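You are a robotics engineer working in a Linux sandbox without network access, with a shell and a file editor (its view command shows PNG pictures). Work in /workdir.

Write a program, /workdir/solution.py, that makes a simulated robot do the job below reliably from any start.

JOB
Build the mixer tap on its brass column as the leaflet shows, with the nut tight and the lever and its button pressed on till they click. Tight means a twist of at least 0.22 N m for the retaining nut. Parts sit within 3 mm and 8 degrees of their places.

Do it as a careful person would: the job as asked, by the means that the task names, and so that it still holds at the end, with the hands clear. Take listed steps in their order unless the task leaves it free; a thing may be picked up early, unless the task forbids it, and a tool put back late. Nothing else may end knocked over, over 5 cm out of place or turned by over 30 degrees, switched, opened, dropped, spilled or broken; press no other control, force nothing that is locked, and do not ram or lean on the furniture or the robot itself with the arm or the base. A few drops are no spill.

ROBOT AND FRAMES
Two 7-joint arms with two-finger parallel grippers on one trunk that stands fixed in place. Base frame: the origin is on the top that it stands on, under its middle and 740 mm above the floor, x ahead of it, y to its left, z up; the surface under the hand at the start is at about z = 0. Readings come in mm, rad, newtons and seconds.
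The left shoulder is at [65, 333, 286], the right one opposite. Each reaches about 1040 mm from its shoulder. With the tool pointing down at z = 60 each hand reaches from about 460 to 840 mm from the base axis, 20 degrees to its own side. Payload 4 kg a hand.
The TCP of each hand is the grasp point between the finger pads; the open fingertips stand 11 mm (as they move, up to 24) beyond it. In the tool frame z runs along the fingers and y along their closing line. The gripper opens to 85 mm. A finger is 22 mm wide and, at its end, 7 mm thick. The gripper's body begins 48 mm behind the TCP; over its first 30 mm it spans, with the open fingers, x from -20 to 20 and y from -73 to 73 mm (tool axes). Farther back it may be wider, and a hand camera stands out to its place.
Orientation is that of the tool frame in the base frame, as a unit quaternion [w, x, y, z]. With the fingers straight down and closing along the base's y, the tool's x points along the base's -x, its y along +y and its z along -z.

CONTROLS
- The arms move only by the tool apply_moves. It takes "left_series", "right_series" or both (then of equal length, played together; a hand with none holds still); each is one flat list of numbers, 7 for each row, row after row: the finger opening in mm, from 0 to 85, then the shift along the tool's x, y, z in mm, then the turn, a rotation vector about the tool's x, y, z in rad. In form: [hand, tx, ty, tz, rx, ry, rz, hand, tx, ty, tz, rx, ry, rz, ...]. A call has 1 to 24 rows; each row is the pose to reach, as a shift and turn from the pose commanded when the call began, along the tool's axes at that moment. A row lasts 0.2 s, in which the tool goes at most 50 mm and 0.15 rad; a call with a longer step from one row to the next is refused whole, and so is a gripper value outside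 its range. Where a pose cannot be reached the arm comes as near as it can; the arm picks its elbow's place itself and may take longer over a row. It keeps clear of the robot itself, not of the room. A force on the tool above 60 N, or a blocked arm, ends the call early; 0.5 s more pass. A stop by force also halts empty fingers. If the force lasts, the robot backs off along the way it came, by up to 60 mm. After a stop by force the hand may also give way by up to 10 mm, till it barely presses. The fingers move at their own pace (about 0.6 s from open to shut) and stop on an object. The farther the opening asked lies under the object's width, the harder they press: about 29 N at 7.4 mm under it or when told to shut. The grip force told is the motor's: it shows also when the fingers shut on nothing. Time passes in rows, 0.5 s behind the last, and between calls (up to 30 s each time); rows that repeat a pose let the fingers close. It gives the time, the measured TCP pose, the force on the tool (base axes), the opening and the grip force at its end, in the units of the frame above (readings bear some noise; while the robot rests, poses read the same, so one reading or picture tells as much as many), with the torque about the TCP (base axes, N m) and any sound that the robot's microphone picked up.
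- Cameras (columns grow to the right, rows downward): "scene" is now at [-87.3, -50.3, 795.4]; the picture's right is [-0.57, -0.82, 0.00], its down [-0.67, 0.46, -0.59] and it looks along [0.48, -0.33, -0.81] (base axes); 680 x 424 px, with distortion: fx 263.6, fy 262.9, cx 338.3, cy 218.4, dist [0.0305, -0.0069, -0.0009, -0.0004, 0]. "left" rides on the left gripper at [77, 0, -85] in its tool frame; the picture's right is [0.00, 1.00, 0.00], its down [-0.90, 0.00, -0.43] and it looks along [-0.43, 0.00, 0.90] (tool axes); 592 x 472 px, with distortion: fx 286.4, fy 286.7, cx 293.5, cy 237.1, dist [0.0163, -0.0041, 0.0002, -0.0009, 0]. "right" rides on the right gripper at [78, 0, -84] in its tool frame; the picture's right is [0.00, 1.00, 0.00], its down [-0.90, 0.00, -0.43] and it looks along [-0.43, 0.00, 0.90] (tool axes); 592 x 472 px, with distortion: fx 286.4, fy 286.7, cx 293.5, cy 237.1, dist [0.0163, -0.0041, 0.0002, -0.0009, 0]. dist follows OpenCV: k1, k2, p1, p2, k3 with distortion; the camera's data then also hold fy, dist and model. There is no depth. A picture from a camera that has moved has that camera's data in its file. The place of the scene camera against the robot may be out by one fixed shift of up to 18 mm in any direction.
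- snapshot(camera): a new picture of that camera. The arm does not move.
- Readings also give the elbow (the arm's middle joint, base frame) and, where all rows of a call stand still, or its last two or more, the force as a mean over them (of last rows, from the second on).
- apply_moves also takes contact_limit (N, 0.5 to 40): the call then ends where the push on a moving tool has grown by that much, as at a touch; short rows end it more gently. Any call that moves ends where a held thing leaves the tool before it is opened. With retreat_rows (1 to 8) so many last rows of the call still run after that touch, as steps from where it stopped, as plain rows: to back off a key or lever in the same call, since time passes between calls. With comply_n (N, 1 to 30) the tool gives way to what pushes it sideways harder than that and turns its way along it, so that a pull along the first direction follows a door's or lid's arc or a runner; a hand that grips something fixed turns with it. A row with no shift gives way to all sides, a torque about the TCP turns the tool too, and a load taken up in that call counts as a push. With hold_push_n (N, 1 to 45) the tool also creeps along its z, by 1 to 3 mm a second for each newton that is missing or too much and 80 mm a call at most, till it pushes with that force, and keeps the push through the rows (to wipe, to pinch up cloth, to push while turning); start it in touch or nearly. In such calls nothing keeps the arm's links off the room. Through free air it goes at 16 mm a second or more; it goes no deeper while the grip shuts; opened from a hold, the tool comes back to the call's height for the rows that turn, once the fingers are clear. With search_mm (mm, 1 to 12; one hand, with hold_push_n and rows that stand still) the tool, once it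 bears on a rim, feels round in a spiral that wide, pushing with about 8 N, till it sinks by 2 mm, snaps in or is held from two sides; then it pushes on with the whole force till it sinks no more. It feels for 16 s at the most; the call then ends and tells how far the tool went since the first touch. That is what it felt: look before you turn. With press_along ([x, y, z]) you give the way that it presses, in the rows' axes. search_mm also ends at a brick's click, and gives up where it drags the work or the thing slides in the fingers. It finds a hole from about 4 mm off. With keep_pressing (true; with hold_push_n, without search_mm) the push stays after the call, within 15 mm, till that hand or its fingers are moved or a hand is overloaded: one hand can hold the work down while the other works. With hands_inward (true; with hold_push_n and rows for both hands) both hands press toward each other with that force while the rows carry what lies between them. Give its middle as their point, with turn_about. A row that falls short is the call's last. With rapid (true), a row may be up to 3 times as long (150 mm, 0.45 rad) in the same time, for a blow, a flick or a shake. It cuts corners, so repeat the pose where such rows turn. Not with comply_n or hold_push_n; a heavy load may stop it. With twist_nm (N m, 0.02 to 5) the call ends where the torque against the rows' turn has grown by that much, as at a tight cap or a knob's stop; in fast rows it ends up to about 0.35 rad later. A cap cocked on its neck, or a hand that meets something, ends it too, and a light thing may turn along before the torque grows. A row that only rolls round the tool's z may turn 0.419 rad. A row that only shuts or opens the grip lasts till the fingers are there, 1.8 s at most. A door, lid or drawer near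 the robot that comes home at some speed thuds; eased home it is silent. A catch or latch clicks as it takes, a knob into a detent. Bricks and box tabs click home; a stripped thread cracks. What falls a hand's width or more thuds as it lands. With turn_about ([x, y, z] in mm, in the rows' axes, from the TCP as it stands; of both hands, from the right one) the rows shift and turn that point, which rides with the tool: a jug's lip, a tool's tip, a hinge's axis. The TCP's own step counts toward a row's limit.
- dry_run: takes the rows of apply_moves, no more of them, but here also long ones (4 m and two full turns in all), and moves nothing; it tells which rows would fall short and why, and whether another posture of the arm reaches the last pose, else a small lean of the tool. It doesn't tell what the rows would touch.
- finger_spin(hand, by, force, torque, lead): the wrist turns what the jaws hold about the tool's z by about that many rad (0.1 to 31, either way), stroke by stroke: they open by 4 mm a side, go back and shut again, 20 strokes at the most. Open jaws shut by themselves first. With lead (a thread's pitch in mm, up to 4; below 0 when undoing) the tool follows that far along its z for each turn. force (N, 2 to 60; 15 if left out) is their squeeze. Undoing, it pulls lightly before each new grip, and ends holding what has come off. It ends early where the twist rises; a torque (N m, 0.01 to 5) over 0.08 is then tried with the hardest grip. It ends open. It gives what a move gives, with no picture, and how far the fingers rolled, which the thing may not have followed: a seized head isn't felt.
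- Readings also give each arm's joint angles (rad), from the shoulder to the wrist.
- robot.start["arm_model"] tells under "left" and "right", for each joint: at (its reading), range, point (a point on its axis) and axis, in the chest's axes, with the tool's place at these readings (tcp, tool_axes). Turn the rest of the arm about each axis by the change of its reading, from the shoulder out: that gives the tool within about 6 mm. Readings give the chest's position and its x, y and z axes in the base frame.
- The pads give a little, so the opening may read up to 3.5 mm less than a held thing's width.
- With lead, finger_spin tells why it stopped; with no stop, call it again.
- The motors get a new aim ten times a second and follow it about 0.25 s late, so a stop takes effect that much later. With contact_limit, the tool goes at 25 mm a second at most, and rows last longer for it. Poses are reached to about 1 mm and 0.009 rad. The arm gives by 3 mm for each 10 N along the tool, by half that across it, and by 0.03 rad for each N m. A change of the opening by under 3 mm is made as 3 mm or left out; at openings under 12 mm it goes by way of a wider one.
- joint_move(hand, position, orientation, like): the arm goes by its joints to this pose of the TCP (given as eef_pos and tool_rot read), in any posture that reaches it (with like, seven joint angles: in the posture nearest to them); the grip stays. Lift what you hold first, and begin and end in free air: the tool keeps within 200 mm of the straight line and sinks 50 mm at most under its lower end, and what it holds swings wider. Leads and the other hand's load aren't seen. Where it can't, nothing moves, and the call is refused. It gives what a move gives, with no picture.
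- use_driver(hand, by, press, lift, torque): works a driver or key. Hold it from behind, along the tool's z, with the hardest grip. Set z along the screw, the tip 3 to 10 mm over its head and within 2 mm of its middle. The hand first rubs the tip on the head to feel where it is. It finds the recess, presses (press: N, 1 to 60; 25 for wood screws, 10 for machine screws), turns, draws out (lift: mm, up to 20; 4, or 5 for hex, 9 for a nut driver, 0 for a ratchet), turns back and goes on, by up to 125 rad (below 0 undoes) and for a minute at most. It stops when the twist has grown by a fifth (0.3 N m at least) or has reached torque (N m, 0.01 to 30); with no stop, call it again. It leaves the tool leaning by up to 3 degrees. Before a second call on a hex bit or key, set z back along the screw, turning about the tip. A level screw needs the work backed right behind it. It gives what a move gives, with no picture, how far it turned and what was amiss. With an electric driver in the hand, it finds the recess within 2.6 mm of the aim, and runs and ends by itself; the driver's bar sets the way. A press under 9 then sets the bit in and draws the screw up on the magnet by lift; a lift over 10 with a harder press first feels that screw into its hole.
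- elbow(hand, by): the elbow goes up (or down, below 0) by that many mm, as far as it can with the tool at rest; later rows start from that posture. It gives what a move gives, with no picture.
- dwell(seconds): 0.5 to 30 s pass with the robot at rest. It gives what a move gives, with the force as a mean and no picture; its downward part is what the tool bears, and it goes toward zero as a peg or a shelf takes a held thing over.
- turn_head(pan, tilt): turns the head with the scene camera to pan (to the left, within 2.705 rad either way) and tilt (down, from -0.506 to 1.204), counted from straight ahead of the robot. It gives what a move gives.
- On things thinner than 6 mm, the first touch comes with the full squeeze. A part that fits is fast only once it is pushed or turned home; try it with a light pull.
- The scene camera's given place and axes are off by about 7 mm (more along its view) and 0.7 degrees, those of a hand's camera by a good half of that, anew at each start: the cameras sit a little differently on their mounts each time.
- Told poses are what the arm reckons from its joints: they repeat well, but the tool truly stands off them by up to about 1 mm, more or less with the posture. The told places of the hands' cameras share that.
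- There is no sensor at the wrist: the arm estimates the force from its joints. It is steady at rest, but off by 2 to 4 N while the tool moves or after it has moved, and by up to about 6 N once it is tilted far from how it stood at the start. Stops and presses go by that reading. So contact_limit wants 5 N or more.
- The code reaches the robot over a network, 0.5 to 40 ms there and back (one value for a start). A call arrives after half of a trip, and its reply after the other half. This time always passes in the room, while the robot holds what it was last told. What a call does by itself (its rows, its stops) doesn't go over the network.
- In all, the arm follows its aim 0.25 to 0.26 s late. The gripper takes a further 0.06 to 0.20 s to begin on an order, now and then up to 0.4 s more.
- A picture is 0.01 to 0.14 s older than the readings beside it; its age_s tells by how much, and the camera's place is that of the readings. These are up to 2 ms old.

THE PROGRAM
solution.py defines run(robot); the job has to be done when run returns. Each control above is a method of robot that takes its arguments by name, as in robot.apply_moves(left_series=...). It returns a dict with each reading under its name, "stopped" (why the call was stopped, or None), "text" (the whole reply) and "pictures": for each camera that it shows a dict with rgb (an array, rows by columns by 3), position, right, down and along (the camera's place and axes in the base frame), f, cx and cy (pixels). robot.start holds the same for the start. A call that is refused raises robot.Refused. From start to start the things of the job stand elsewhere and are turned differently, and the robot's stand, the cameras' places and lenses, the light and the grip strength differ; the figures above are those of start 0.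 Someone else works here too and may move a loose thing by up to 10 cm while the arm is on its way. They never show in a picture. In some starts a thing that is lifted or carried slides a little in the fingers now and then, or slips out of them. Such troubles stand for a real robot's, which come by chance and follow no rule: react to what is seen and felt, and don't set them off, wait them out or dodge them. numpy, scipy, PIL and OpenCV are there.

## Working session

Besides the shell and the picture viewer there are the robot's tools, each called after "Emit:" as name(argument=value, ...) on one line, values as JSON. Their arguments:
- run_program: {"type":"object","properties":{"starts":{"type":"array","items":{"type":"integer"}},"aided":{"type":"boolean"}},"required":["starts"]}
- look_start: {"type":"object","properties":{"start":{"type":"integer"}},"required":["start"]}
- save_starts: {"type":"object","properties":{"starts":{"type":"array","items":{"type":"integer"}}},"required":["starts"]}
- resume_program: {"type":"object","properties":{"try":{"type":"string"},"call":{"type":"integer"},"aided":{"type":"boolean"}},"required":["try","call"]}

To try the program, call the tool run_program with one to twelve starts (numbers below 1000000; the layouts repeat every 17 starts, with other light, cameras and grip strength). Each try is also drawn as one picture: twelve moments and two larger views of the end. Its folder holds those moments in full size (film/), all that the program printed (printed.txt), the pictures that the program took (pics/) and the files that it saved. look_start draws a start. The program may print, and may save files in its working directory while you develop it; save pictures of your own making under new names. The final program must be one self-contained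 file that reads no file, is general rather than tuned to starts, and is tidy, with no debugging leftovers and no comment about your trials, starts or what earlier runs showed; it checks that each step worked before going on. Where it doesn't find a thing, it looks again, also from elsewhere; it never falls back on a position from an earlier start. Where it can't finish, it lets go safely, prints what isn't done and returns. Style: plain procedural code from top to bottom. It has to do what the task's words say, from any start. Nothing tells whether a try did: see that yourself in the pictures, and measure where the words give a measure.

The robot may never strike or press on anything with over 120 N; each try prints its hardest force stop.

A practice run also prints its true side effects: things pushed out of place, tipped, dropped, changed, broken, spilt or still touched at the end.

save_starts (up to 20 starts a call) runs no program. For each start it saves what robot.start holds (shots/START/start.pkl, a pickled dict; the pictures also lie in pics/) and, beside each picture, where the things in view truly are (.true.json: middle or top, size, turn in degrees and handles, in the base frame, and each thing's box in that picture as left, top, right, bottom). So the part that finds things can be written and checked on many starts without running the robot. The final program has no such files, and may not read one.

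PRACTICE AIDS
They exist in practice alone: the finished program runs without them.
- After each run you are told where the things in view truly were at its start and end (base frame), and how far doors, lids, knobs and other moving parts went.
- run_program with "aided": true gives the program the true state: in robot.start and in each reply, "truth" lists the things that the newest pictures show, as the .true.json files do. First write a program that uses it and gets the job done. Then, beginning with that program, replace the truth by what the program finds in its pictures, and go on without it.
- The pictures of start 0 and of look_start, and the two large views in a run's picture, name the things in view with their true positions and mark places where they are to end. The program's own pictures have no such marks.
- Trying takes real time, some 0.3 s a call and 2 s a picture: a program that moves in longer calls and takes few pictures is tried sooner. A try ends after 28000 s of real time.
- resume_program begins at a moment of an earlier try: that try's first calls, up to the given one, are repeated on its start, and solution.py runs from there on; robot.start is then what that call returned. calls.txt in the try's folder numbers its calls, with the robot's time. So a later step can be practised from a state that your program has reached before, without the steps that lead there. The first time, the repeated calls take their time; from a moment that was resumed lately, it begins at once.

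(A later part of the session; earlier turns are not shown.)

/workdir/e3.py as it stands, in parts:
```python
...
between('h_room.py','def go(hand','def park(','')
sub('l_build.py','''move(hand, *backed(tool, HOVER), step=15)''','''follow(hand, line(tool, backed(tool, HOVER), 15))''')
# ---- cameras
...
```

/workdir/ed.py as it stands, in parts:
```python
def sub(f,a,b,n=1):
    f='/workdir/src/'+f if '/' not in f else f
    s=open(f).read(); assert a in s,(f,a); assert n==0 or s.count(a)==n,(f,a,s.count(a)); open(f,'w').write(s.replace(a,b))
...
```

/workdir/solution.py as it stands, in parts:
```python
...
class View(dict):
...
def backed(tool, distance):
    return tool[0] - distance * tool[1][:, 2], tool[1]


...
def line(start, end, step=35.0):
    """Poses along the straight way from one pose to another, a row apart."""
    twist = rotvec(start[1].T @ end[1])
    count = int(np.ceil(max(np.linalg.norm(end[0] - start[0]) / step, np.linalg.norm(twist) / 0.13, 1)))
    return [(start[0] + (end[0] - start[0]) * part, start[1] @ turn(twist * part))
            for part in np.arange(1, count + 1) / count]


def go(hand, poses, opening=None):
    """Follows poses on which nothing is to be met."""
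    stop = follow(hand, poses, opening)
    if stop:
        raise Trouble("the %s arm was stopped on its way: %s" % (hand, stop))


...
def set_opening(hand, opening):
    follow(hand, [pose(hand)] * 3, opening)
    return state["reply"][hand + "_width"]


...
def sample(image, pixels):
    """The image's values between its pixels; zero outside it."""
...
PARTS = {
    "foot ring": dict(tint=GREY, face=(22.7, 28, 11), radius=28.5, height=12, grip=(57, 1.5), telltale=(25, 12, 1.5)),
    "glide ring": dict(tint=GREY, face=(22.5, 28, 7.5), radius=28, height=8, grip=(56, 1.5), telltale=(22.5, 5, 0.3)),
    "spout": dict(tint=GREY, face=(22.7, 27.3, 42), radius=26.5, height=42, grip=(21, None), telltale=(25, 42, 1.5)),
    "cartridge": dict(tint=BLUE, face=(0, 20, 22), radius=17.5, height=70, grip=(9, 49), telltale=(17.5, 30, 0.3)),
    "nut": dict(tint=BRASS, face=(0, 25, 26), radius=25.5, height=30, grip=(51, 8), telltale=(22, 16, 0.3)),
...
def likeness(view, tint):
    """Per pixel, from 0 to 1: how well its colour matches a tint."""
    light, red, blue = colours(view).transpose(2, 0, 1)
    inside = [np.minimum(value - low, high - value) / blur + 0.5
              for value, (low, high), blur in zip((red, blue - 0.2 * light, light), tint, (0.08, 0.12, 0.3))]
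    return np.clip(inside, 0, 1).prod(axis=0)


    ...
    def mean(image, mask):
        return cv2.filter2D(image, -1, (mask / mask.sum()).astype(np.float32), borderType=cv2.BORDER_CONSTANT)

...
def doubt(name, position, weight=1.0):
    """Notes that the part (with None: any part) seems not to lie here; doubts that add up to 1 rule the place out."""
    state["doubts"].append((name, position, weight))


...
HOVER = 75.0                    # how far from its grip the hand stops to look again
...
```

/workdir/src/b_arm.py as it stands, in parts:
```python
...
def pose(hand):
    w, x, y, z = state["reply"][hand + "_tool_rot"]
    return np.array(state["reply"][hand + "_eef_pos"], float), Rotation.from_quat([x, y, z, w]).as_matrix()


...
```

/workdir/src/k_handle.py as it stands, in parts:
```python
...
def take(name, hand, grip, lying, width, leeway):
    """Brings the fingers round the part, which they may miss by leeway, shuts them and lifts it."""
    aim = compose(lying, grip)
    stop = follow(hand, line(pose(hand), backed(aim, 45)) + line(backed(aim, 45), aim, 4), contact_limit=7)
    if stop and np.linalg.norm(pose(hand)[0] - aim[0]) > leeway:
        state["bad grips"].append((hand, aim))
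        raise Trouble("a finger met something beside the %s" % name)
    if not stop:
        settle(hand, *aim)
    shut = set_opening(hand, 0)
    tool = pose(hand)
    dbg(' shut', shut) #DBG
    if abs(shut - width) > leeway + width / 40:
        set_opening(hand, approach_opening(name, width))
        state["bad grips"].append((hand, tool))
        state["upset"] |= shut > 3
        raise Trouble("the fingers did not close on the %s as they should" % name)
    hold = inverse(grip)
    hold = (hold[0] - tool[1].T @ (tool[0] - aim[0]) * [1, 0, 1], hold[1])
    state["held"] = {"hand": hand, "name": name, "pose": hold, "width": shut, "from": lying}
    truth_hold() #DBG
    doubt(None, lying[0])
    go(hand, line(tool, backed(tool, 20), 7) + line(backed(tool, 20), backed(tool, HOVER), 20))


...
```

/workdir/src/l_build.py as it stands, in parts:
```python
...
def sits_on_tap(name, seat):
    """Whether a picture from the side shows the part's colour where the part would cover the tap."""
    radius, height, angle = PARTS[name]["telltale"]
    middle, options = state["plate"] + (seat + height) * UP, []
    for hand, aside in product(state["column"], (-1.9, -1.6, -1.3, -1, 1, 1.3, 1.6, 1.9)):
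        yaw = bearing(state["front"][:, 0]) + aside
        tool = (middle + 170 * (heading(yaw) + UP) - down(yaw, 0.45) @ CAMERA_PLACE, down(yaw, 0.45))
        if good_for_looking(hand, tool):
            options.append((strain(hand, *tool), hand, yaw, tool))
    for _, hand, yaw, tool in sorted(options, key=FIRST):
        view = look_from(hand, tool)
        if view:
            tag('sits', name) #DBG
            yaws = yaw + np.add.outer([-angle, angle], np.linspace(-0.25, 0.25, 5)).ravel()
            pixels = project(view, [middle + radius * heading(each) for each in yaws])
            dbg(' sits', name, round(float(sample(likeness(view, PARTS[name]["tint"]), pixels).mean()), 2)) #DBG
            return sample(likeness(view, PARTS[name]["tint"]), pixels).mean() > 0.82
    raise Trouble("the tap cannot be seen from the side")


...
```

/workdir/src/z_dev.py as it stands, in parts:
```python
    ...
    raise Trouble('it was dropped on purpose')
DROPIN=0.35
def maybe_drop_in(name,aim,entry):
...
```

View /workdir/v/a.png

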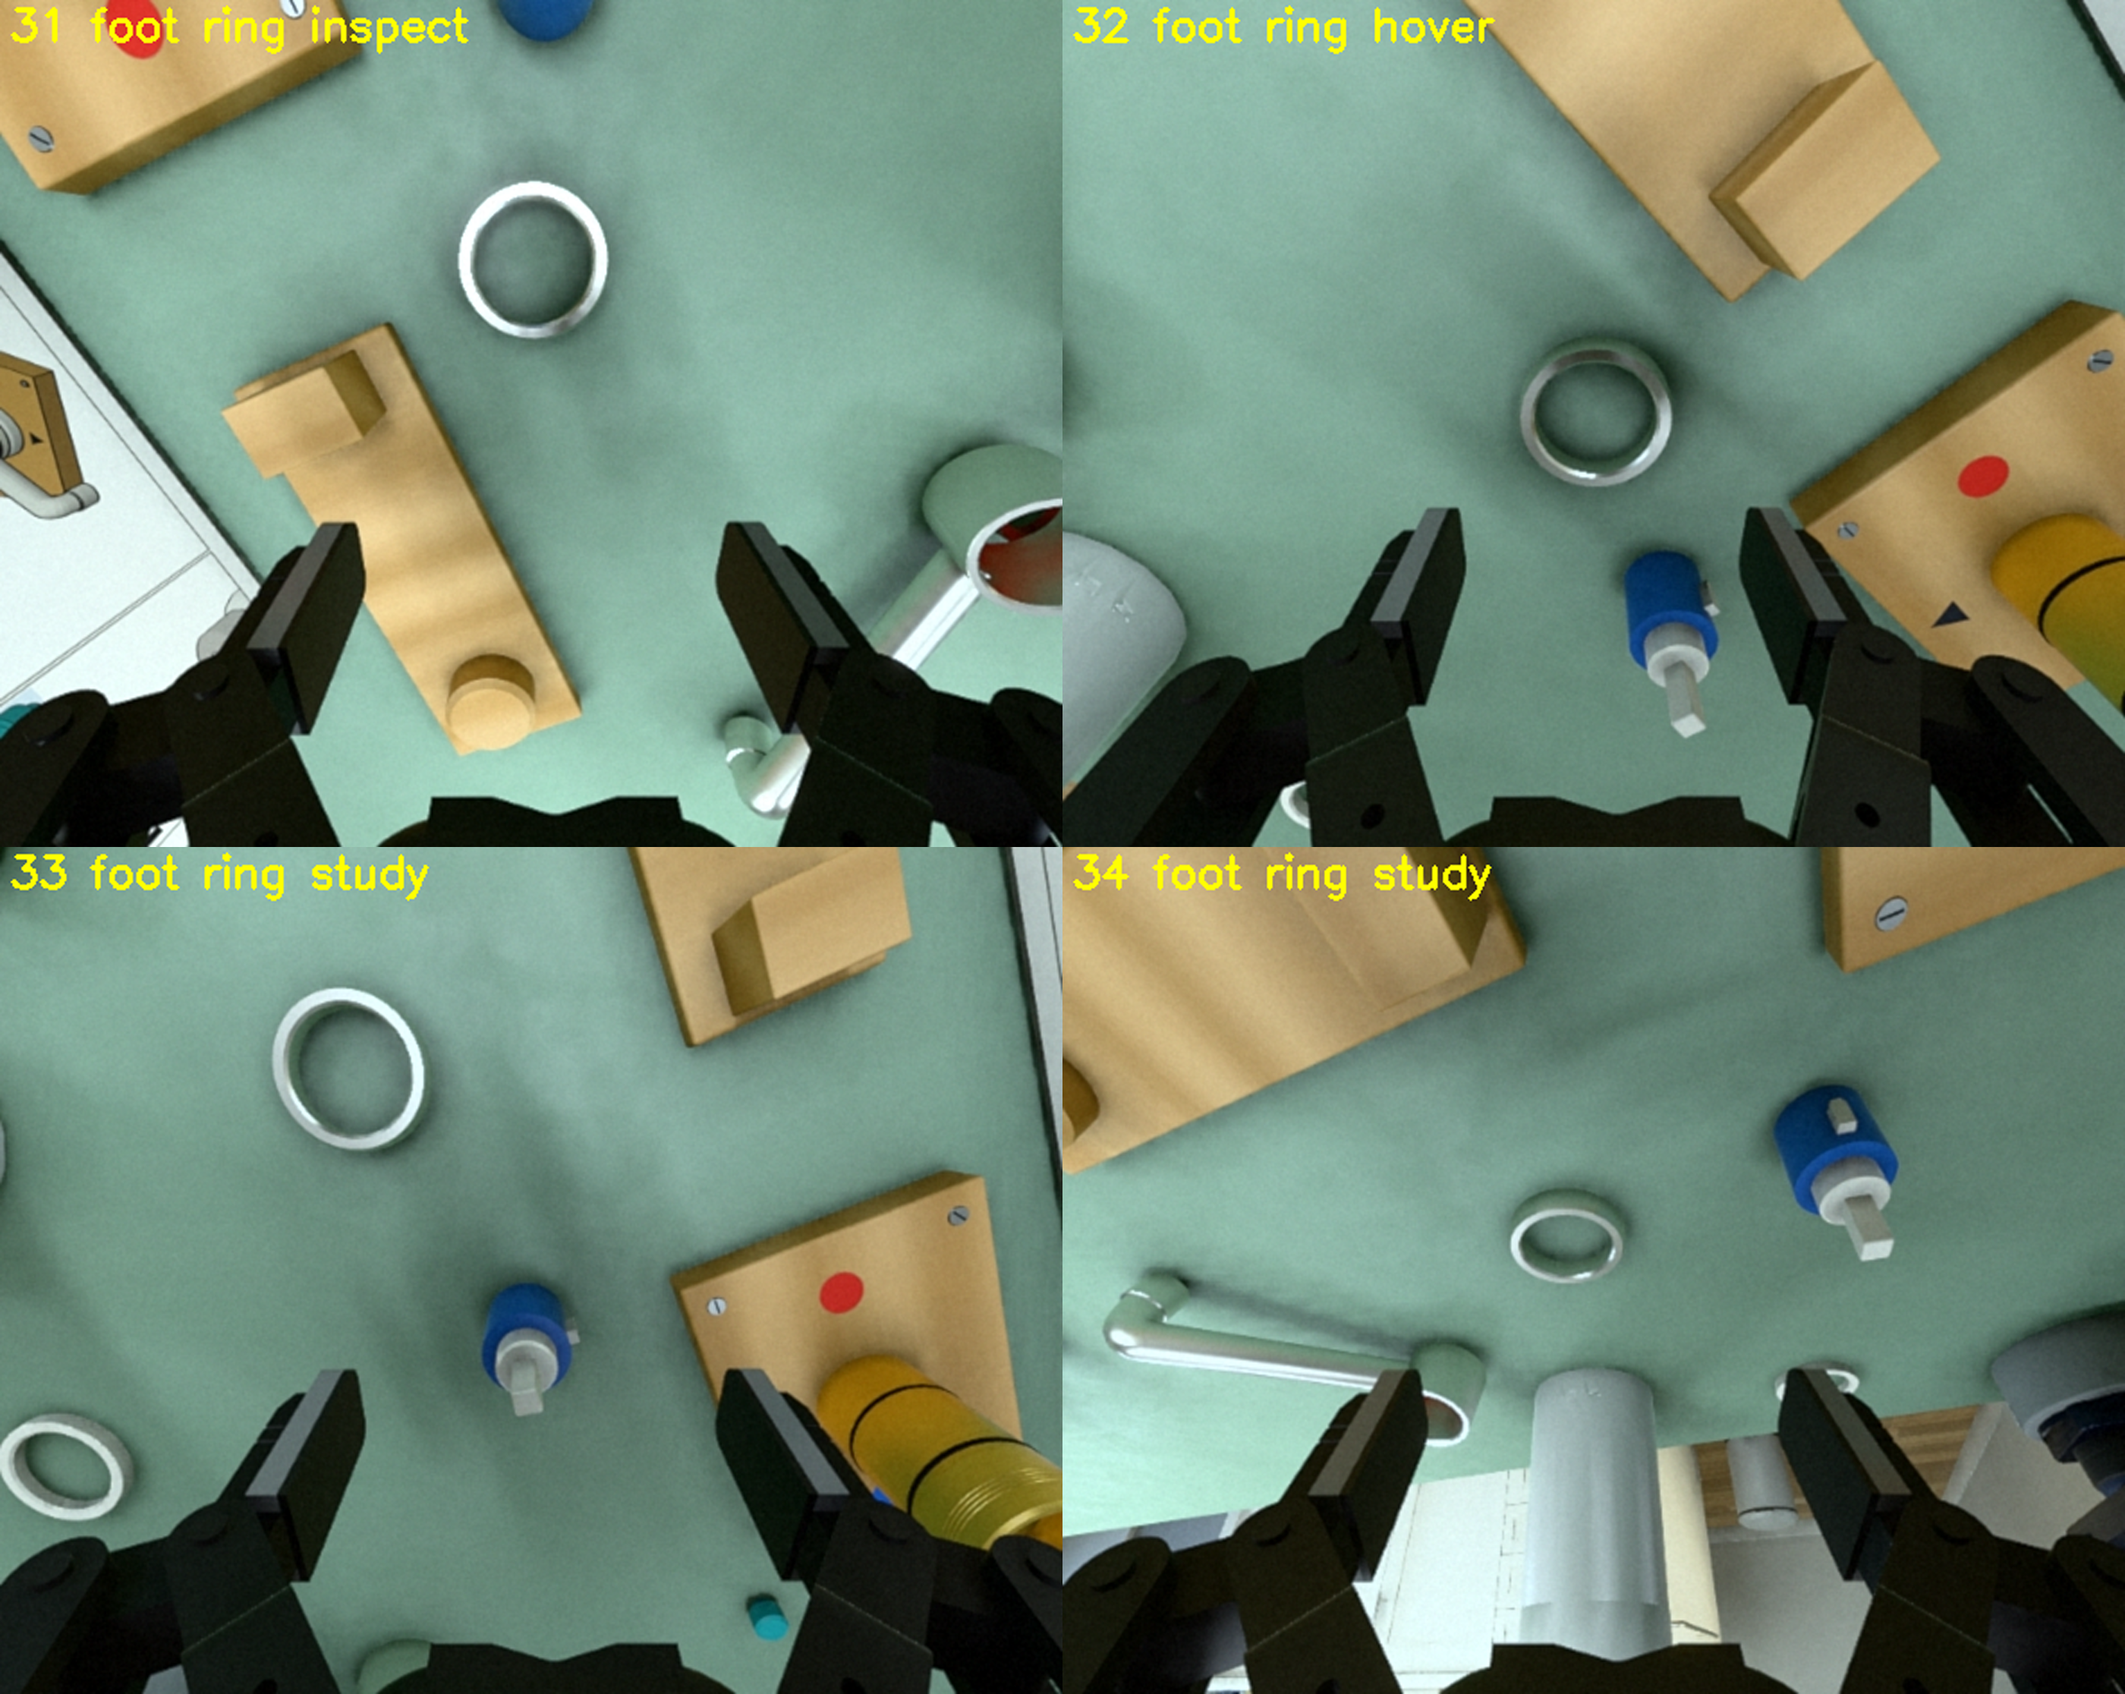

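```bash
cd /workdir && grep -h " sits " runs/04[5-8]*/log.txt | awk '{v=$NF; $NF=""; a[$0]=a[$0]" "v} END{for(k in a) print k": "a[k]}'; grep -n "take(" src/*.py; cat src/k_turn.py
```

```text
sits button :  0.0 1.0 1.0 0.0 1.0 1.0
sits dome :  0.0 0.12 0.0 0.25 0.0 0.74 0.77 0.0 0.45
sits cartridge :  0.0 0.41 0.0 0.82 0.0 0.72 0.0 0.39 0.0 0.14 0.0 0.34
sits glide ring :  0.0 1.0 1.0 0.0 1.0 0.0 1.0 0.0 1.0 0.0 1.0 0.0 1.0 0.0 0.99 0.0 1.0 0.0 1.0 0.0 1.0 0.0 1.0 1.0 0.0 0.98 0.0 1.0 0.85 0.82 0.86 1.0 0.97 1.0 1.0
sits nut :  0.0 1.0 1.0 0.0 1.0 0.0 1.0 0.04 1.0 1.0
sits foot ring :  0.0 0.0 0.0 0.03 0.0 0.01 0.0 0.01 0.0 0.0 0.0 0.0 0.0 0.03 0.0 0.0 0.0 1.0 1.0 0.98
sits limiter ring :  0.0 1.0 0.0 1.0 0.0 1.0 0.0 1.0 1.0
sits spout :  0.0 0.0 0.0 0.0 0.0 0.0 0.0 0.0 0.0 0.0 0.0 0.0 0.0 0.0 0.0 0.0 0.18 0.19 0.32 0.16 0.21 0.3 0.21 0.18 0.21 0.27 0.2
sits lever :  0.0 1.0 0.0 1.0
src/k_handle.py:55:def take(name, hand, grip, lying, width, leeway):
src/k_turn.py:112:    take(name, hand, grip, (lying[0] + position + axes @ own_middle - middle, lying[1]), width, 5)
src/k_turn.py:198:        take(name, hand, grip, lying, PARTS[name]["grip"][0], 5 if name == "spout" else 2)


# ---------------------------------------------------------------- standing a fallen part up

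def pinches(name, axes):
    """The width at which a part with these axes can be held anyhow, and points and closing lines in its frame."""
    angles = np.arange(12) * np.pi / 12
    if name == "spout":
        along = unit(TUBE[1] - TUBE[0])
        return 21, [(TUBE[0] + far * along, turn(angle * along)[:, 1]) for far, angle in product((25, 50), angles)]
    if name == "lever" and abs(axes[2, 2]) < 0.5:
        return 28, [(14 * UP, UP)]
    if name == "lever":
        return 42, [(14 * UP, heading(np.pi / 2 + angle)) for angle in (-0.3, 0, 0.3)]
    height = {"cartridge": 20, "button": 9}.get(name, PARTS[name]["height"] / 2)
    width = 35 if name == "cartridge" else PARTS[name]["grip"][0]
    return width, [(height * UP, heading(bearing(axes[2]) + np.pi / 2 + angle)) for angle in angles]


def turning_grips(name, axes):
    """The width to be held, and tool poses in the frame of a part with these axes, each with a cost."""
    (width, lines), found = pinches(name, axes), []
    for (point, across), side, lean, depth in product(lines, (1, -1), np.arange(-13, 14) * np.pi / 32, (1, 4, 9)):
        rising = abs(axes[2] @ across)
        if rising < (0.75 if name == "spout" else 0.2) or rising < 0.7 and tilt_of(axes) < 0.8:
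            ahead = turn(lean * across) @ unit(across * (axes[2] @ across) - axes[2])
            tool = np.column_stack([np.cross(side * across, ahead), side * across, ahead])
            found.append((3 * lean ** 2 + 4 / depth, (point + ahead * (depth - fingertip(width)), tool)))
    return width, found


def turns_left(name, axes, before):
    """A cost for what remains to be done if a part that lay with the axes before is let go with these."""
    tilt = min(tilt_of(axes), np.pi - tilt_of(axes)) if name in RINGS else tilt_of(axes)
    falls_upright = {"cartridge": 0.06, "button": 0.06, "lever": 0.7 + 0.35 * axes[2, 0]}.get(name, 0.55)
    if tilt < falls_upright:
        return 5 * tilt
    if abs(tilt - np.pi / 2) < 0.06 and name not in RINGS + ("lever", "spout"):
        return 12 if tilt_of(before) > 2.2 else 30
    return 35 if np.linalg.norm(axes[2] - before[2]) < 0.1 and tilt > 1.4 else np.inf


def releases(name, lying, grip, balls):
    """Cost and tool pose (before it is turned and moved to its place) for the two best ways to let a part go."""
    found, tilts = [], [(0, lean, 0) for lean in np.arange(-14, 15) * np.pi / 32]
    for tilt in tilts + [(roll, 0, 0) for roll in (-0.9, -0.6, -0.3, 0.3, 0.6, 0.9)]:
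        tool = (np.zeros(3), down(0) @ turn(tilt))
        position, axes = compose(tool, inverse(grip))
        cost = turns_left(name, axes, lying[1])
        if np.isfinite(cost):
            height = max(sag(name, axes) - position[2], (balls[:, 3] - balls_at(balls, [tool])[0, :, 2]).max() + 0.5)
            middle = position + axes @ extent(name)[0]
            drop = height + position[2] - sag(name, axes) * (name != "lever")
            cost += 3 * np.sum(np.square(tilt)) + drop / (2 if name == "button" else 6)
            found.append((cost, (height * UP - middle * [1, 1, 0], tool[1])))
    return sorted(found, key=FIRST)[:2]


def landing(hand, tool, spots, balls, gap):
    """Cost and tool pose for the handiest of these spots at which to let a part go with the tool tilted like this."""
    ends = [(more + abs(np.hypot(*(place - shoulder(hand))[:2]) - 380) / 80, compose((place, turn(yaw * UP)), tool))
            for (more, place), yaw in product(spots, np.arange(12) * np.pi / 6)]
    ends = [(cost + way_cost(hand, way_to(end), balls, True), end) for cost, end in ends
            if strain(hand, *raised(end, 200)) < 20]
    reached = ((cost + crowding(gap, balls, way_to(end)), end) for cost, end in sorted(ends, key=FIRST)
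               if cost < np.inf and can_follow(hand, [end, raised(end, 200)]))
    return min(islice(reached, 15), key=FIRST, default=(np.inf, tool))


def choose_turn(name, lying):
    """The width, hand, grip and goal by which a fallen part comes nearest to upright."""
    width, candidates = turning_grips(name, lying[1])
    balls = hand_balls(approach_opening(name, width))
    points, room = bench_room()
    gap = clutter(state["views"], points.mean(axis=(0, 1)), part_balls(name, lying), 12)
    spots = [(max(extent(name)[1] + 50 - spare, 0) / 8, place * [1, 1, 0])
             for place, spare in zip(points[::5, ::5].reshape(-1, 3), room[::5, ::5].ravel())
             if spout_gap(np.array([[*place, 0]])) > extent(name)[1] + 45 or name == "spout"]
    spots = sorted(spots, key=FIRST)[:60]
    options = [(cost + more, hand, grip, way, tool)
               for cost, hand, grip, way in ways_in(name, lying, candidates, balls, 6)
               for more, tool in releases(name, lying, grip, balls)]
    best, tried = (np.inf, None), set()
    for cost, hand, grip, way, tool in sorted(options, key=FIRST):
        if cost + 4 * tilt_of(-tool[1]) > best[0] or (hand, *tool[1][2]) in tried or len(tried) > 15:
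            continue
        if can_follow(hand, [way[0], raised(way[3], 110)]):
            tried.add((hand, *tool[1][2]))
            more, end = landing(hand, tool, spots, balls, gap)
            best = min(best, (cost + more, (width, hand, grip, compose(end, inverse(grip)))), key=FIRST)
    dbg(' turn cost', round(best[0], 1), len(options), len(tried)) #DBG
    if best[1] is None:
        raise Trouble("no hand can take the %s where it has fallen" % name)
    return best[1]


def turn_up(name, lying, views):
    """Takes a part that has fallen over, and sets it down upright or on the way there."""
    width, hand, grip, goal = choose_turn(name, lying)
    dbg(' turn', hand, 'from', round(tilt_of(lying[1]), 2), 'to', round(tilt_of(goal[1]), 2), 'leans', round(tilt_of(-compose(lying, grip)[1]), 2), round(tilt_of(-compose(goal, grip)[1]), 2), np.round(goal[0])) #DBG
    state["bad grips"].append((hand, compose(lying, grip)))
    travel(hand, *backed(compose(lying, grip), HOVER), approach_opening(name, width))
    hover = look(hand)
    tag('turnhover', name) #DBG
    own_middle, reach = extent(name)
    middle = lying[0] + lying[1] @ own_middle
    _, position, axes = best_pose(name, views + [hover], middle, [lying[1]], 0.3)
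    score = agreement(name, [hover], position[None], axes[None], middle, reach + 8)[0]
    dbg(' turn hover', round(float(score), 2), np.round(position + axes @ own_middle - middle, 1)) #DBG
    if score < 0.15:
        raise Trouble("the %s is no longer where it was" % name)
    take(name, hand, grip, (lying[0] + position + axes @ own_middle - middle, lying[1]), width, 5)
    set_down(goal)


def study(name, place):
    """Pictures of a place from above and from all round."""
    reach, views = extent(name)[1], []
    points = np.array([place * [1, 1, 0] + (reach + 10) * heading(k * np.pi / 4) + 15 * UP for k in range(8)])
    for _ in range(4):
        view = look_at(points, 180 + 1.2 * reach, views)
        tag('study', name) #DBG
        views += [view] if view else []
    state["views"] += views
    return views


def stand_up(name, position, axes):
    """Like inspect, but looks from all round, and turns the part upright if it has fallen over."""
    lookalikes = [other for other in PARTS if other != name and PARTS[other]["tint"] == PARTS[name]["tint"]]
    for _ in range(7):
        place = position + axes @ extent(name)[0]
        views = study(name, place)
        if len(views) < 2:
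            return None
        dbg(' study', name, np.round(place), len(LOG) - 4); truth_near(name, place) #DBG
        lying = standing_pose(name, views, place)
        if lying:
            return lying, views[0]
        if any(standing_pose(other, views, place) for other in lookalikes):
            return None
        score, lying = fallen_pose(name, views, place, axes)
        if score < 0.38:
            return None
        if np.hypot(*(lying[0] + lying[1] @ extent(name)[0] - place)[:2]) > 20 + extent(name)[1] / 3:
            position, axes = lying
            continue
        if tilt_of(lying[1]) < 0.01 and lying[0][2] < 1 and name not in KEYED:
            return lying, views[0]
        turn_up(name, lying, views)
        position, axes = state.pop("last seen")
    return None


# ---------------------------------------------------------------- fetching a part

def locate(name):
    """The pose of a loose part and a view of it; the bench is looked over anew if need be."""
    last = state.pop("last seen", None)
    found = last and (stand_up if state["upset"] else inspect)(name, *last)
    if found:
        return found
    for height in (320, 250, 285, None):
        more = None
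        for _ in range(5):
            known = leads(name, state["views"])
            if state["upset"] and state["views"] and not any(score > 0.45 for score, *_ in known):
                more = blots(name) if more is None else more
                known += [each for each in more if not ruled_out(name, each[1])]
                dbg(' known', [(round(float(s), 2), np.round(p[:2])) for s, p, _ in sorted(known, key=lambda e: -e[0])[:6]]) #DBG
            if not known:
                break
            _, position, axes = max(known, key=FIRST)
            found = (stand_up if state["upset"] else inspect)(name, position, axes)
            if found:
                return found
            doubt(name, position)
        state["upset"] = True
        if height:
            survey(height)
    raise Missing("the %s was not found" % name)


def pick_up(name, goals, height):
    """Finds the part and takes it so that it can go to one of the goals. Gives that goal."""
    for _ in range(3):
        lying, view = locate(name)
        state["last seen"] = lying
        choice = choose_grip(name, lying, goals, height) if lying[1][2, 2] > 0.7 else None
        direct = choice is not None
        choice = choice or choose_grip(name, lying, free_places(name), 100)
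        if choice is None:
            doubt(name, state.pop("last seen")[0])
            raise Trouble("no hand can take the %s where it lies" % name)
        hand, grip, goal = choice
        dbg(' plan', hand, direct, round(state['dbg_cost'], 1), 'tilt', round(float(np.arccos(min(1, -compose(lying, grip)[1][2, 2]))), 2), np.round(grip[0])) #DBG
        lying = look_again(name, hand, grip, lying, view)
        take(name, hand, grip, lying, PARTS[name]["grip"][0], 5 if name == "spout" else 2)
        if direct:
            return goal
        set_down(goal)
    raise Trouble("the %s cannot be taken the right way round" % name)
```

```bash
cd /workdir && cat t_sits.py; export OMP_NUM_THREADS=1; grep -h " sits " runs/048*/log.txt | sort | uniq -c; timeout 400 python t_sits.py 2>&1 | tail -30
```

```text
from dev import *
def dbg(*a): pass
SP={"foot ring":(25.3,11.5,1.5),"glide ring":(22.5,5,0.3),"spout":(25,42,1.5),"cartridge":(17.5,30,0.3),"nut":(22,16,0.3),"limiter ring":(12,5.5,.3),"dome":(23,41,1.1),"lever":(17,28,1.5),"button":(9,10,0.3)}
import collections; res=collections.defaultdict(list); rows=[]
for f in sorted(glob.glob('runs/047*/data.pkl')):
    d=run_data(f.split('/')[1]); L=[v for v in d['log'] if v['tag'].endswith('sits')]; step=-1; last=None
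    for v in L:
        name=v['tag'][:-5]; first=name!=last; step+=first; last=name; seat=STEPS[step][2]; assert STEPS[step][0]==name
        r,z,a=SP[name]; yaw=bearing(v['tool'][1][:,0])
        P=np.array([state['plate']+(seat+z)*UP+r*heading(yaw+s*a+b) for s in(-1,1) for b in np.linspace(-0.25,0.25,5)])
        sc=sample(likeness(v,PARTS[name]['tint']),project(v,P)).mean(); res[step,name,'neg' if first else 'pos'].append(round(float(sc),2))
        if name in('foot ring','spout','dome') and not first: im=draw(v,P,150,box=(project(v,P.mean(0)),42)); rows.append(im)
for k in sorted(res): print(k,res[k])
mont(rows,'v/a.png',11)
      1  sits foot ring 0.0
      1  sits foot ring 0.98
      2  sits foot ring 1.0
      1  sits glide ring 0.82
      1  sits glide ring 0.85
      1  sits glide ring 0.86
      1  sits glide ring 0.97
      3  sits glide ring 1.0
      1  sits limiter ring 1.0
      1  sits nut 1.0
      1  sits spout 0.16
      2  sits spout 0.18
      1  sits spout 0.19
      1  sits spout 0.2
      3  sits spout 0.21
      1  sits spout 0.27
      1  sits spout 0.3
      1  sits spout 0.32
(0, 'foot ring', 'neg') [0.0, 0.67, 0.0, 0.05, 0.33, 0.72, 0.1, 0.0]
(0, 'foot ring', 'pos') [1.0, 1.0, 1.0, 1.0, 1.0, 1.0, 0.96, 1.0]
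(1, 'glide ring', 'neg') [0.0, 0.0, 0.0, 0.0, 0.0, 0.0, 0.0]
(1, 'glide ring', 'pos') [0.99, 0.98, 1.0, 1.0, 0.99, 1.0, 1.0, 1.0]
(2, 'spout', 'neg') [0.1, 0.27, 0.0, 0.35, 0.73, 0.13, 0.0]
(2, 'spout', 'pos') [1.0, 1.0, 1.0, 1.0, 1.0, 1.0, 0.5, 0.99, 1.0]
(3, 'glide ring', 'neg') [0.0, 0.0, 0.0, 0.0, 0.0, 0.0]
(3, 'glide ring', 'pos') [1.0, 1.0, 1.0, 1.0, 1.0, 1.0, 1.0]
(4, 'cartridge', 'neg') [0.0, 0.0, 0.0, 0.0, 0.0, 0.0]
(4, 'cartridge', 'pos') [1.0, 1.0, 1.0, 1.0, 1.0, 1.0]
(5, 'nut', 'neg') [0.0, 0.0, 0.0, 0.01]
(5, 'nut', 'pos') [1.0, 1.0, 1.0, 1.0, 1.0]
(6, 'limiter ring', 'neg') [0.0, 0.0, 0.0, 0.0]
(6, 'limiter ring', 'pos') [1.0, 1.0, 1.0, 1.0]
(7, 'dome', 'neg') [0.0, 0.0, 0.0, 0.0]
(7, 'dome', 'pos') [1.0, 1.0, 1.0, 1.0, 1.0]
(8, 'lever', 'neg') [0.0, 0.06]
(8, 'lever', 'pos') [1.0, 1.0]
(9, 'button', 'neg') [0.0, 0.0]
(9, 'button', 'pos') [1.0, 1.0, 1.0, 1.0]
```

```bash
cd /workdir && python - <<'E'
from ed import *
sub('l_build.py','''            return sample(likeness(view, PARTS[name]["tint"]), pixels).mean() > 0.82
''','''            return sample(likeness(view, PARTS[name]["tint"]), pixels).mean() > (0.85 if angle > 1.2 else 0.55)
''')
sub('k_handle.py','''    shut = set_opening(hand, 0)
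    tool = pose(hand)
''','''    shut = set_opening(hand, width - 12 if width > 40 else 0)   # shut on nothing, the tips would reach into the bench
    tool = pose(hand)
''')
sub('k_handle.py','''    doubt(None, lying[0])
    go(hand, line(tool, backed(tool, 20), 7) + line(backed(tool, 20), backed(tool, HOVER), 20))
''','''    doubt(None, lying[0])
    go(hand, line(tool, backed(tool, 20), 7) + line(backed(tool, 20), backed(tool, HOVER), 20), 0)
''')
E
sed -i 's/^DROPIN=0.35/DROPIN=0.12/' src/z_dev.py; ./mk.sh z_dev; grep -n "^DROP" solution.py; cat src/h_room.py src/m_start.py src/n_main.py src/b_arm.py
```

```text
2238:DROP=0.08; DROPPED=set()
2251:DROPIN=0.12


# ---------------------------------------------------------------- keeping clear of things
# A block is a rounded box: middle, axes, half sizes and radius. The hand and what it holds are a set of balls.

LOOSE_TOP = 100.0               # nothing that lies about on the bench is taller
LEAFLET_LEAN = 0.49
WALL = 580.0                    # how far to the right of the column the arms may go


def bar(start, end, radius):
    """The block of a round bar."""
    along = np.subtract(end, start)
    axes = turn(bearing(along) * UP) @ turn([0, -np.arctan2(along[2], np.hypot(*along[:2])), 0])
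    return np.add(start, end) / 2, axes, np.array([np.linalg.norm(along) / 2, 0, 0]), radius


def leaflet_block(foot, yaw, half_width):
    axes = turn(yaw * UP) @ turn([0, LEAFLET_LEAN, 0])
    return foot + axes @ [40, 0, 150], axes, np.array([40, half_width, 150]), 0.0


def blocks(with_tap=True):
    """The robot's own posts, the walls, the plate and the leaflet, and the tap as far as it is built."""
    found = [bar(shoulder(hand) * [1, 1, 0], shoulder(hand), 52) for hand in HANDS] + [bar([0, 0, 0], [0, 0, 750], 48)]
    if "plate" in state:
        middle, front = state["plate"], state["front"]
        found += [(middle, front, np.array([59, 78, PLATE_TOP]), 0.0), state["leaflet"],
                  (middle + front @ [-850, 0, 0], front, np.array([500, 2000, 2000]), 0.0),
                  (middle + front @ [0, WALL + 500, 0], front, np.array([2000, 500, 2000]), 0.0)]
        if "spout" in state["built"]:
            found += [bar(middle + front @ [40, 0, 65], middle + front @ [156, 0, 108], 11),
                      bar(middle + front @ [160, 0, 80], middle + front @ [160.1, 0, 104], 12)]
        if with_tap:
            found.append((middle, front, np.array([12, 12, state["top"] - 10]), 16.0))
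            if "lever" in state["built"]:
                found.append(bar(middle + front @ [20, 0, 160], middle + front @ [90, 0, 168], 10))
    return found


def gaps(points, with_tap=True):
    """How far each point is from the nearest block."""
    least = np.full(points.shape[:-1], 999.0)
    for middle, axes, half, radius in blocks(with_tap):
        beyond = np.abs((points - middle) @ axes) - half
        gap = np.linalg.norm(np.maximum(beyond, 0), axis=-1) + np.minimum(beyond.max(axis=-1), 0)
        least = np.minimum(least, gap - radius)
    return least


def hand_balls(opening):
    """Middles (tool frame) and radii."""
    gap, tip = opening / 2, fingertip(opening)
    finger = [(x, gap + y, tip - z, radius) for x in (-7, 7) for y, z, radius in ((3.5, 4, 4), (4, 16, 5), (6, 30, 6))]
    finger += [(0, gap + 12, tip - 50, 14), (0, gap / 2 + 32, -55, 20), (72, 25, -105, 22)]
    body = [(0, 0, -110, 42), (0, 0, -170, 48), (0, 0, -240, 50), (0, 0, -310, 55)]
    return np.array([(x, side * y, z, radius) for x, y, z, radius in finger for side in (-1, 1)] + body)


def part_balls(name, frame):
    """Middles and radii for a part in this pose."""
    radius, height = PARTS[name]["radius"], PARTS[name]["height"]
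    small = min(radius, height / 2)
    balls = [(*((radius - small) * heading(angle)[:2]), z, small)
             for angle in np.arange(8) * np.pi / 4 for z in (small, height - small)]
    if name == "spout":
        balls += [(x, 0, 10 + 0.38 * x, 11) for x in range(40, 161, 12)] + [(160, 0, 42, 12)]
    if name == "lever":
        balls += [(x, 0, 16 + 0.15 * x, 8) for x in range(26, 91, 8)]
    balls = np.array(balls)
    return np.column_stack([balls_at(balls, [frame])[0], balls[:, 3]])


def balls_at(balls, poses):
    """Where the balls' middles are at each of these poses."""
    return np.array([position + balls[:, :3] @ axes.T for position, axes in poses])


def clearance(balls, poses, with_tap=True):
    """How near the balls come to a block at any of these poses."""
    return float((gaps(balls_at(balls, poses), with_tap) - balls[:, 3]).min())


def elbow_clear(hand, angles, poses):
    """Whether the elbow keeps off the side wall while the tool follows these poses from these joint angles."""
    if "plate" not in state:
        return True
    return ((elbow_way(hand, angles, poses) - state["plate"]) @ state["front"][:, 1]).max() < WALL - 60


def travel(hand, position, axes, opening=None):
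    """Goes to a pose over all that is in the way; by the joints where the tool's own way is not open."""
    end = (np.asarray(position, float), axes)
    other = HANDS[hand == "left"]
    if not state["parked"][other]:
        park(other)
    state["parked"][hand] = False
    balls = hand_balls(max(state["opening"][hand], opening or 0))
    if state["held"] and state["held"]["hand"] == hand:
        balls = np.vstack([balls, part_balls(state["held"]["name"], state["held"]["pose"])])
    start, poses = pose(hand), None
    for height in range(110, 400, 15):
        over = [raised(tool, max(height - tool[0][2], 0)) for tool in (start, end)]
        across = over[:1] + swing(hand, *over)
        middles, steps = balls_at(balls, across), np.arange(len(across))
        room = (gaps(middles) - balls[:, 3]).min(axis=1)
        wanted = np.minimum(np.minimum(room[0] + 3 * steps, room[-1] + 3 * steps[::-1]) - 1, min(12, 400 - height))
        if (middles[..., 2] - balls[:, 3]).min() > LOOSE_TOP and (room > wanted).all():
            poses = line(start, over[0]) + across[1:] + line(over[1], end)
            break
    if poses and not elbow_clear(hand, joints(hand), poses): dbg('  elbow', hand, np.round(joints(hand), 1), np.round(elbow_way(hand, joints(hand), poses).min(axis=0))) #DBG
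    if poses is None or not elbow_clear(hand, joints(hand), poses) or not in_reach(hand, poses):
        over = [raised(tool, max(350 - tool[0][2], 0)) for tool in (start, end)]
        dbg('joint move', hand, np.round(end[0])) #DBG
        if not in_reach(hand, line(start, over[0])):
            over[0] = raised(start, max(230 - start[0][2], 0))
        go(hand, line(start, over[0]))
        if posture(hand, *over[1]) is None:
            over[1] = raised(end, max(250 - end[0][2], 0))
        reposture(hand, *over[1])
        poses = line(pose(hand), end)
        if not elbow_clear(hand, joints(hand), poses) or not in_reach(hand, poses):
            raise Trouble("the %s arm cannot come down at %s" % (hand, np.round(end[0])))
    go(hand, poses, opening)


def park(hand):
    """Lifts the hand clear of everything, in front of its shoulder, with the elbow up."""
    state["parked"] = dict.fromkeys(HANDS, True)
    tool = (shoulder(hand) * [1, 1, 0] + [330, 0, 330], down(0))
    travel(hand, *tool, None if state["held"] else 85)
    if abs(joints(hand)[2]) > 0.8:
        dbg('untwist', hand, np.round(joints(hand), 1)) #DBG
        reposture(hand, *tool)
    state["parked"][hand] = True


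def strain(hand, position, axes):
    """A cost for awkward poses: an arm that is long, folded or upright, a wrist rolled far, a reach across or back."""
    reach = position - WRIST * axes[:, 2] - shoulder(hand)
    span, roll = np.linalg.norm(reach), abs(wrap(bearing(axes[:, 0]) - bearing(reach)))
    to_other_arm = np.hypot(*(reach + shoulder(hand) - shoulder(HANDS[hand == "left"]))[:2])
    if not 256 < span < 712 or to_other_arm < 140:
        return np.inf
    elbow = np.arccos((UPPER_ARM ** 2 + span ** 2 - FOREARM ** 2) / (2 * UPPER_ARM * span))
    pitch = np.arccos(reach[2] / span) - elbow
    across = position[1] * (1 if hand == "right" else -1)
    return (max(span - 560, 0) / 80 + max(285 - span, 0) / 30 + 15 * max(0.1 - pitch, 0) + 0.15 * roll
            + 4 * max(roll - 2.3, 0) + max(across, 0) / 150 + 5 * max(abs(bearing(reach)) - 1.45, 0)
            + max(220 - to_other_arm, 0) / 30)


# ---------------------------------------------------------------- getting ready

def find_plate():
    """Finds the plate in the first pictures or, failing that, in new ones."""
    views = [as_view(camera, picture) for camera, picture in state["reply"]["pictures"].items()]
    score, middle, yaw = max((spot_plate(view) for view in views), key=FIRST)
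    dbg('plate', round(score, 2), middle) #DBG
    for pan, tilt in product((0, -0.7, 0.7), (0.95, 0.7)):
        if score > 2.3:
            break
        for hand in HANDS:
            park(hand)
        call("turn_head", pan=pan, tilt=tilt)
        score, middle, yaw = max((spot_plate(look(camera)) for camera in ("scene",) + HANDS), key=FIRST)
    if score <= 2.3:
        raise Trouble("the plate with the column was not found")
    state["plate"], state["front"] = middle * [1, 1, 0], turn((yaw + np.pi) * UP)
    state["leaflet"] = leaflet_block(state["plate"] + 65 * heading(yaw), yaw, 260)


def plate_views(hand, poses):
    views = []
    for tool in poses:
        if can_follow(hand, [tool]):
            travel(hand, *tool, 85)
            call("dwell", seconds=0.5)
            views.append(look(hand))
            tag('cal') #DBG
    return views


def calibrate(hand):
    """Looks at the plate from all round, to learn the column's place and how this hand's camera sits."""
    middle, yaw = state["plate"], bearing(-state["front"][:, 0])
    azimuth = bearing(middle - shoulder(hand))
    views = plate_views(hand, [(middle + 200 * UP, down(azimuth + roll)) for roll in (-2.4, -0.8, 0.8, 2.4)])
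    state["offset"][hand] = told_offset(views)
    guesses = [middle] + [place for score, place, _ in map(spot_plate, views) if score > 1.5]
    guesses.append(np.median(guesses, axis=0))
    middle, yaw, mount, met = max((fit_plate(views, guess, yaw, np.zeros(6)) for guess in guesses), key=itemgetter(3))
    if met > 0.5:
        state["plate"] = middle
        views += plate_views(hand, [(middle + height * UP - back * heading(yaw), down(yaw, lean))
                                    for height, lean, back in ((135, 0, 0), (150, 0.45, 30), (150, -0.3, 60))])
        state["offset"][hand] = told_offset(views)
        middle, yaw, mount, met = fit_plate(views, middle, yaw, mount)
    dbg('cal', hand, len(views), np.round(middle, 1), round(met, 2), np.round(mount[:3], 1)) #DBG
    if met <= 0.5:
        raise Trouble("the %s camera does not show the plate's marks" % hand)
    state["mount"][hand], state["column"][hand] = mount, middle
    state["plate"], state["front"] = middle, turn((yaw + np.pi) * UP)
    return views


def get_ready(robot):
    cameras = HANDS + ("scene",)
    state.clear()
    state.update({"robot": robot, "reply": robot.start, "model": robot.start["arm_model"],
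                  "chest": np.array(robot.start["chest position"]), "opening": dict.fromkeys(HANDS, 85.0),
                  "parked": dict.fromkeys(HANDS, False), "held": None, "upset": False, "column": {}, "bench": {},
                  "mount": dict.fromkeys(cameras, np.zeros(6)), "offset": dict.fromkeys(cameras, np.zeros(3)),
                  "built": [], "top": STEPS[0][1], "clicks": 0, "nut turned": 0.0, "done": 0})
    find_plate()
    for hand in HANDS:
        park(hand)
    views = []
    for hand in HANDS:
        if np.hypot(*(state["plate"] - shoulder(hand))[:2]) < 620:
            views += calibrate(hand)
    state["leaflet"] = find_leaflet(views)
    survey(320)
    state["leaflet"] = find_leaflet(views + state["views"])


def leave():
    """Stands a part that is still held on the bench, and takes both hands well clear."""
    for action in [recover] + [lambda hand=hand: park(hand) for hand in HANDS]:
        try:
            action()
        except Trouble as trouble:
            print("While leaving, %s." % trouble)


def run(robot):
    try:
        get_ready(robot)
        for step in STEPS:
            dbg('==',step[0],'call',CALLS[0],'t',state['reply']['t'],'q3',state['q3']); state['q3']=0 #DBG
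            do_step(*step)
        keep_trying(3, straighten_spout, 0.027)
        print("The tap is built.")
    except Trouble as trouble:
        print("Giving up, since %s." % trouble)
        print("Not done: %s." % ", ".join([name for name, *_ in STEPS[state["done"]:]] or ["the last check"]))
    leave()

# ---------------------------------------------------------------- the arms

def pose(hand):
    w, x, y, z = state["reply"][hand + "_tool_rot"]
    return np.array(state["reply"][hand + "_eef_pos"], float), Rotation.from_quat([x, y, z, w]).as_matrix()


def joints(hand):
    return np.array(state["reply"][hand + "_joint angles"], float)


def shoulder(hand):
    base = state["model"][hand]["point"][0]
    return np.array([base[0], base[1], 0.0]) + state["chest"]


def fingertip(opening):
    """How far the fingertips stand beyond the TCP."""
    return float(np.interp(opening, [0, 25, 45, 65, 85], [24.1, 23.9, 21.7, 17.6, 10.8]))


def forward(hand, angles):
    """Tool position and axes, and the joints' points and axes, for seven joint angles."""
    model = state["model"][hand]
    steps = Rotation.from_rotvec(np.array(model["axis"]) * (angles - model["at"])[:, None]).as_matrix()
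    axes, shift, points, directions = np.eye(3), state["chest"], [], []
    for point, axis, step in zip(np.array(model["point"]), np.array(model["axis"]), steps):
        points.append(axes @ point + shift)
        directions.append(axes @ axis)
        axes = axes @ step
        shift = points[-1] - axes @ point
    tool = axes @ np.array(model["tool_axes"]).T
    return axes @ model["tcp"] + shift, tool, np.array(points), np.array(directions)


def nudged(hand, angles, tool, free):
    """Joint angles that come nearer to a tool pose by a turn of the free joints, and how far off the tool was."""
    tcp, axes, points, directions = forward(hand, angles)
    error = np.concatenate([(tool[0] - tcp) / 300, rotvec(tool[1] @ axes.T)])
    slope = np.vstack([np.cross(directions, tcp - points).T / 300, directions.T]) * free
    step = np.linalg.solve(slope.T @ slope + 1e-4 * np.eye(7), slope.T @ error)
    return angles + step / max(1.0, np.abs(step).max() / 0.5), np.linalg.norm(error)


def posture(hand, position, axes):
    """Joint angles with the elbow straight above the line from shoulder to wrist, or None if out of reach."""
    reach = position - WRIST * axes[:, 2] - shoulder(hand)
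    span = np.linalg.norm(reach)
    if not 252 < span < 715:
        return None
    side = 1 if hand == "right" else -1
    bend = np.arccos((span ** 2 - UPPER_ARM ** 2 - FOREARM ** 2) / (2 * UPPER_ARM * FOREARM))
    pitch = np.arccos(reach[2] / span) - np.arcsin(FOREARM * np.sin(bend) / span)
    roll = wrap(bearing(axes[:, 0]) - bearing(reach))
    angles = np.array([side * bearing(reach), pitch, 0, bend, 0, np.pi - pitch - bend, side * roll])
    limits = np.array(state["model"][hand]["range"])
    for _ in range(25):
        angles, error = nudged(hand, angles, (position, axes), [1, 1, 0, 1, 1, 1, 1])
        if error < 2e-3:
            if angles[5] < 0:       # the same pose with the wrist bent the usual way
                angles[4:] = angles[4] + np.pi, -angles[5], angles[6] + np.pi
            angles = wrap(angles)
            return angles if ((angles > limits[:, 0] + 0.03) & (angles < limits[:, 1] - 0.03)).all() else None
    return None


def elbow_way(hand, angles, poses):
    """Where the elbow will be at these poses, which the arm follows with the least turn of its joints."""
    places = []
    for tool in poses:
        for _ in range(2):
            moved = nudged(hand, angles, tool, np.ones(7))[0]
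            angles = moved if abs(moved[6]) < 3.0 else nudged(hand, angles, tool, [1, 1, 1, 1, 1, 1, 0])[0]
        places.append(forward(hand, angles)[2][3])
    return np.array(places)
```

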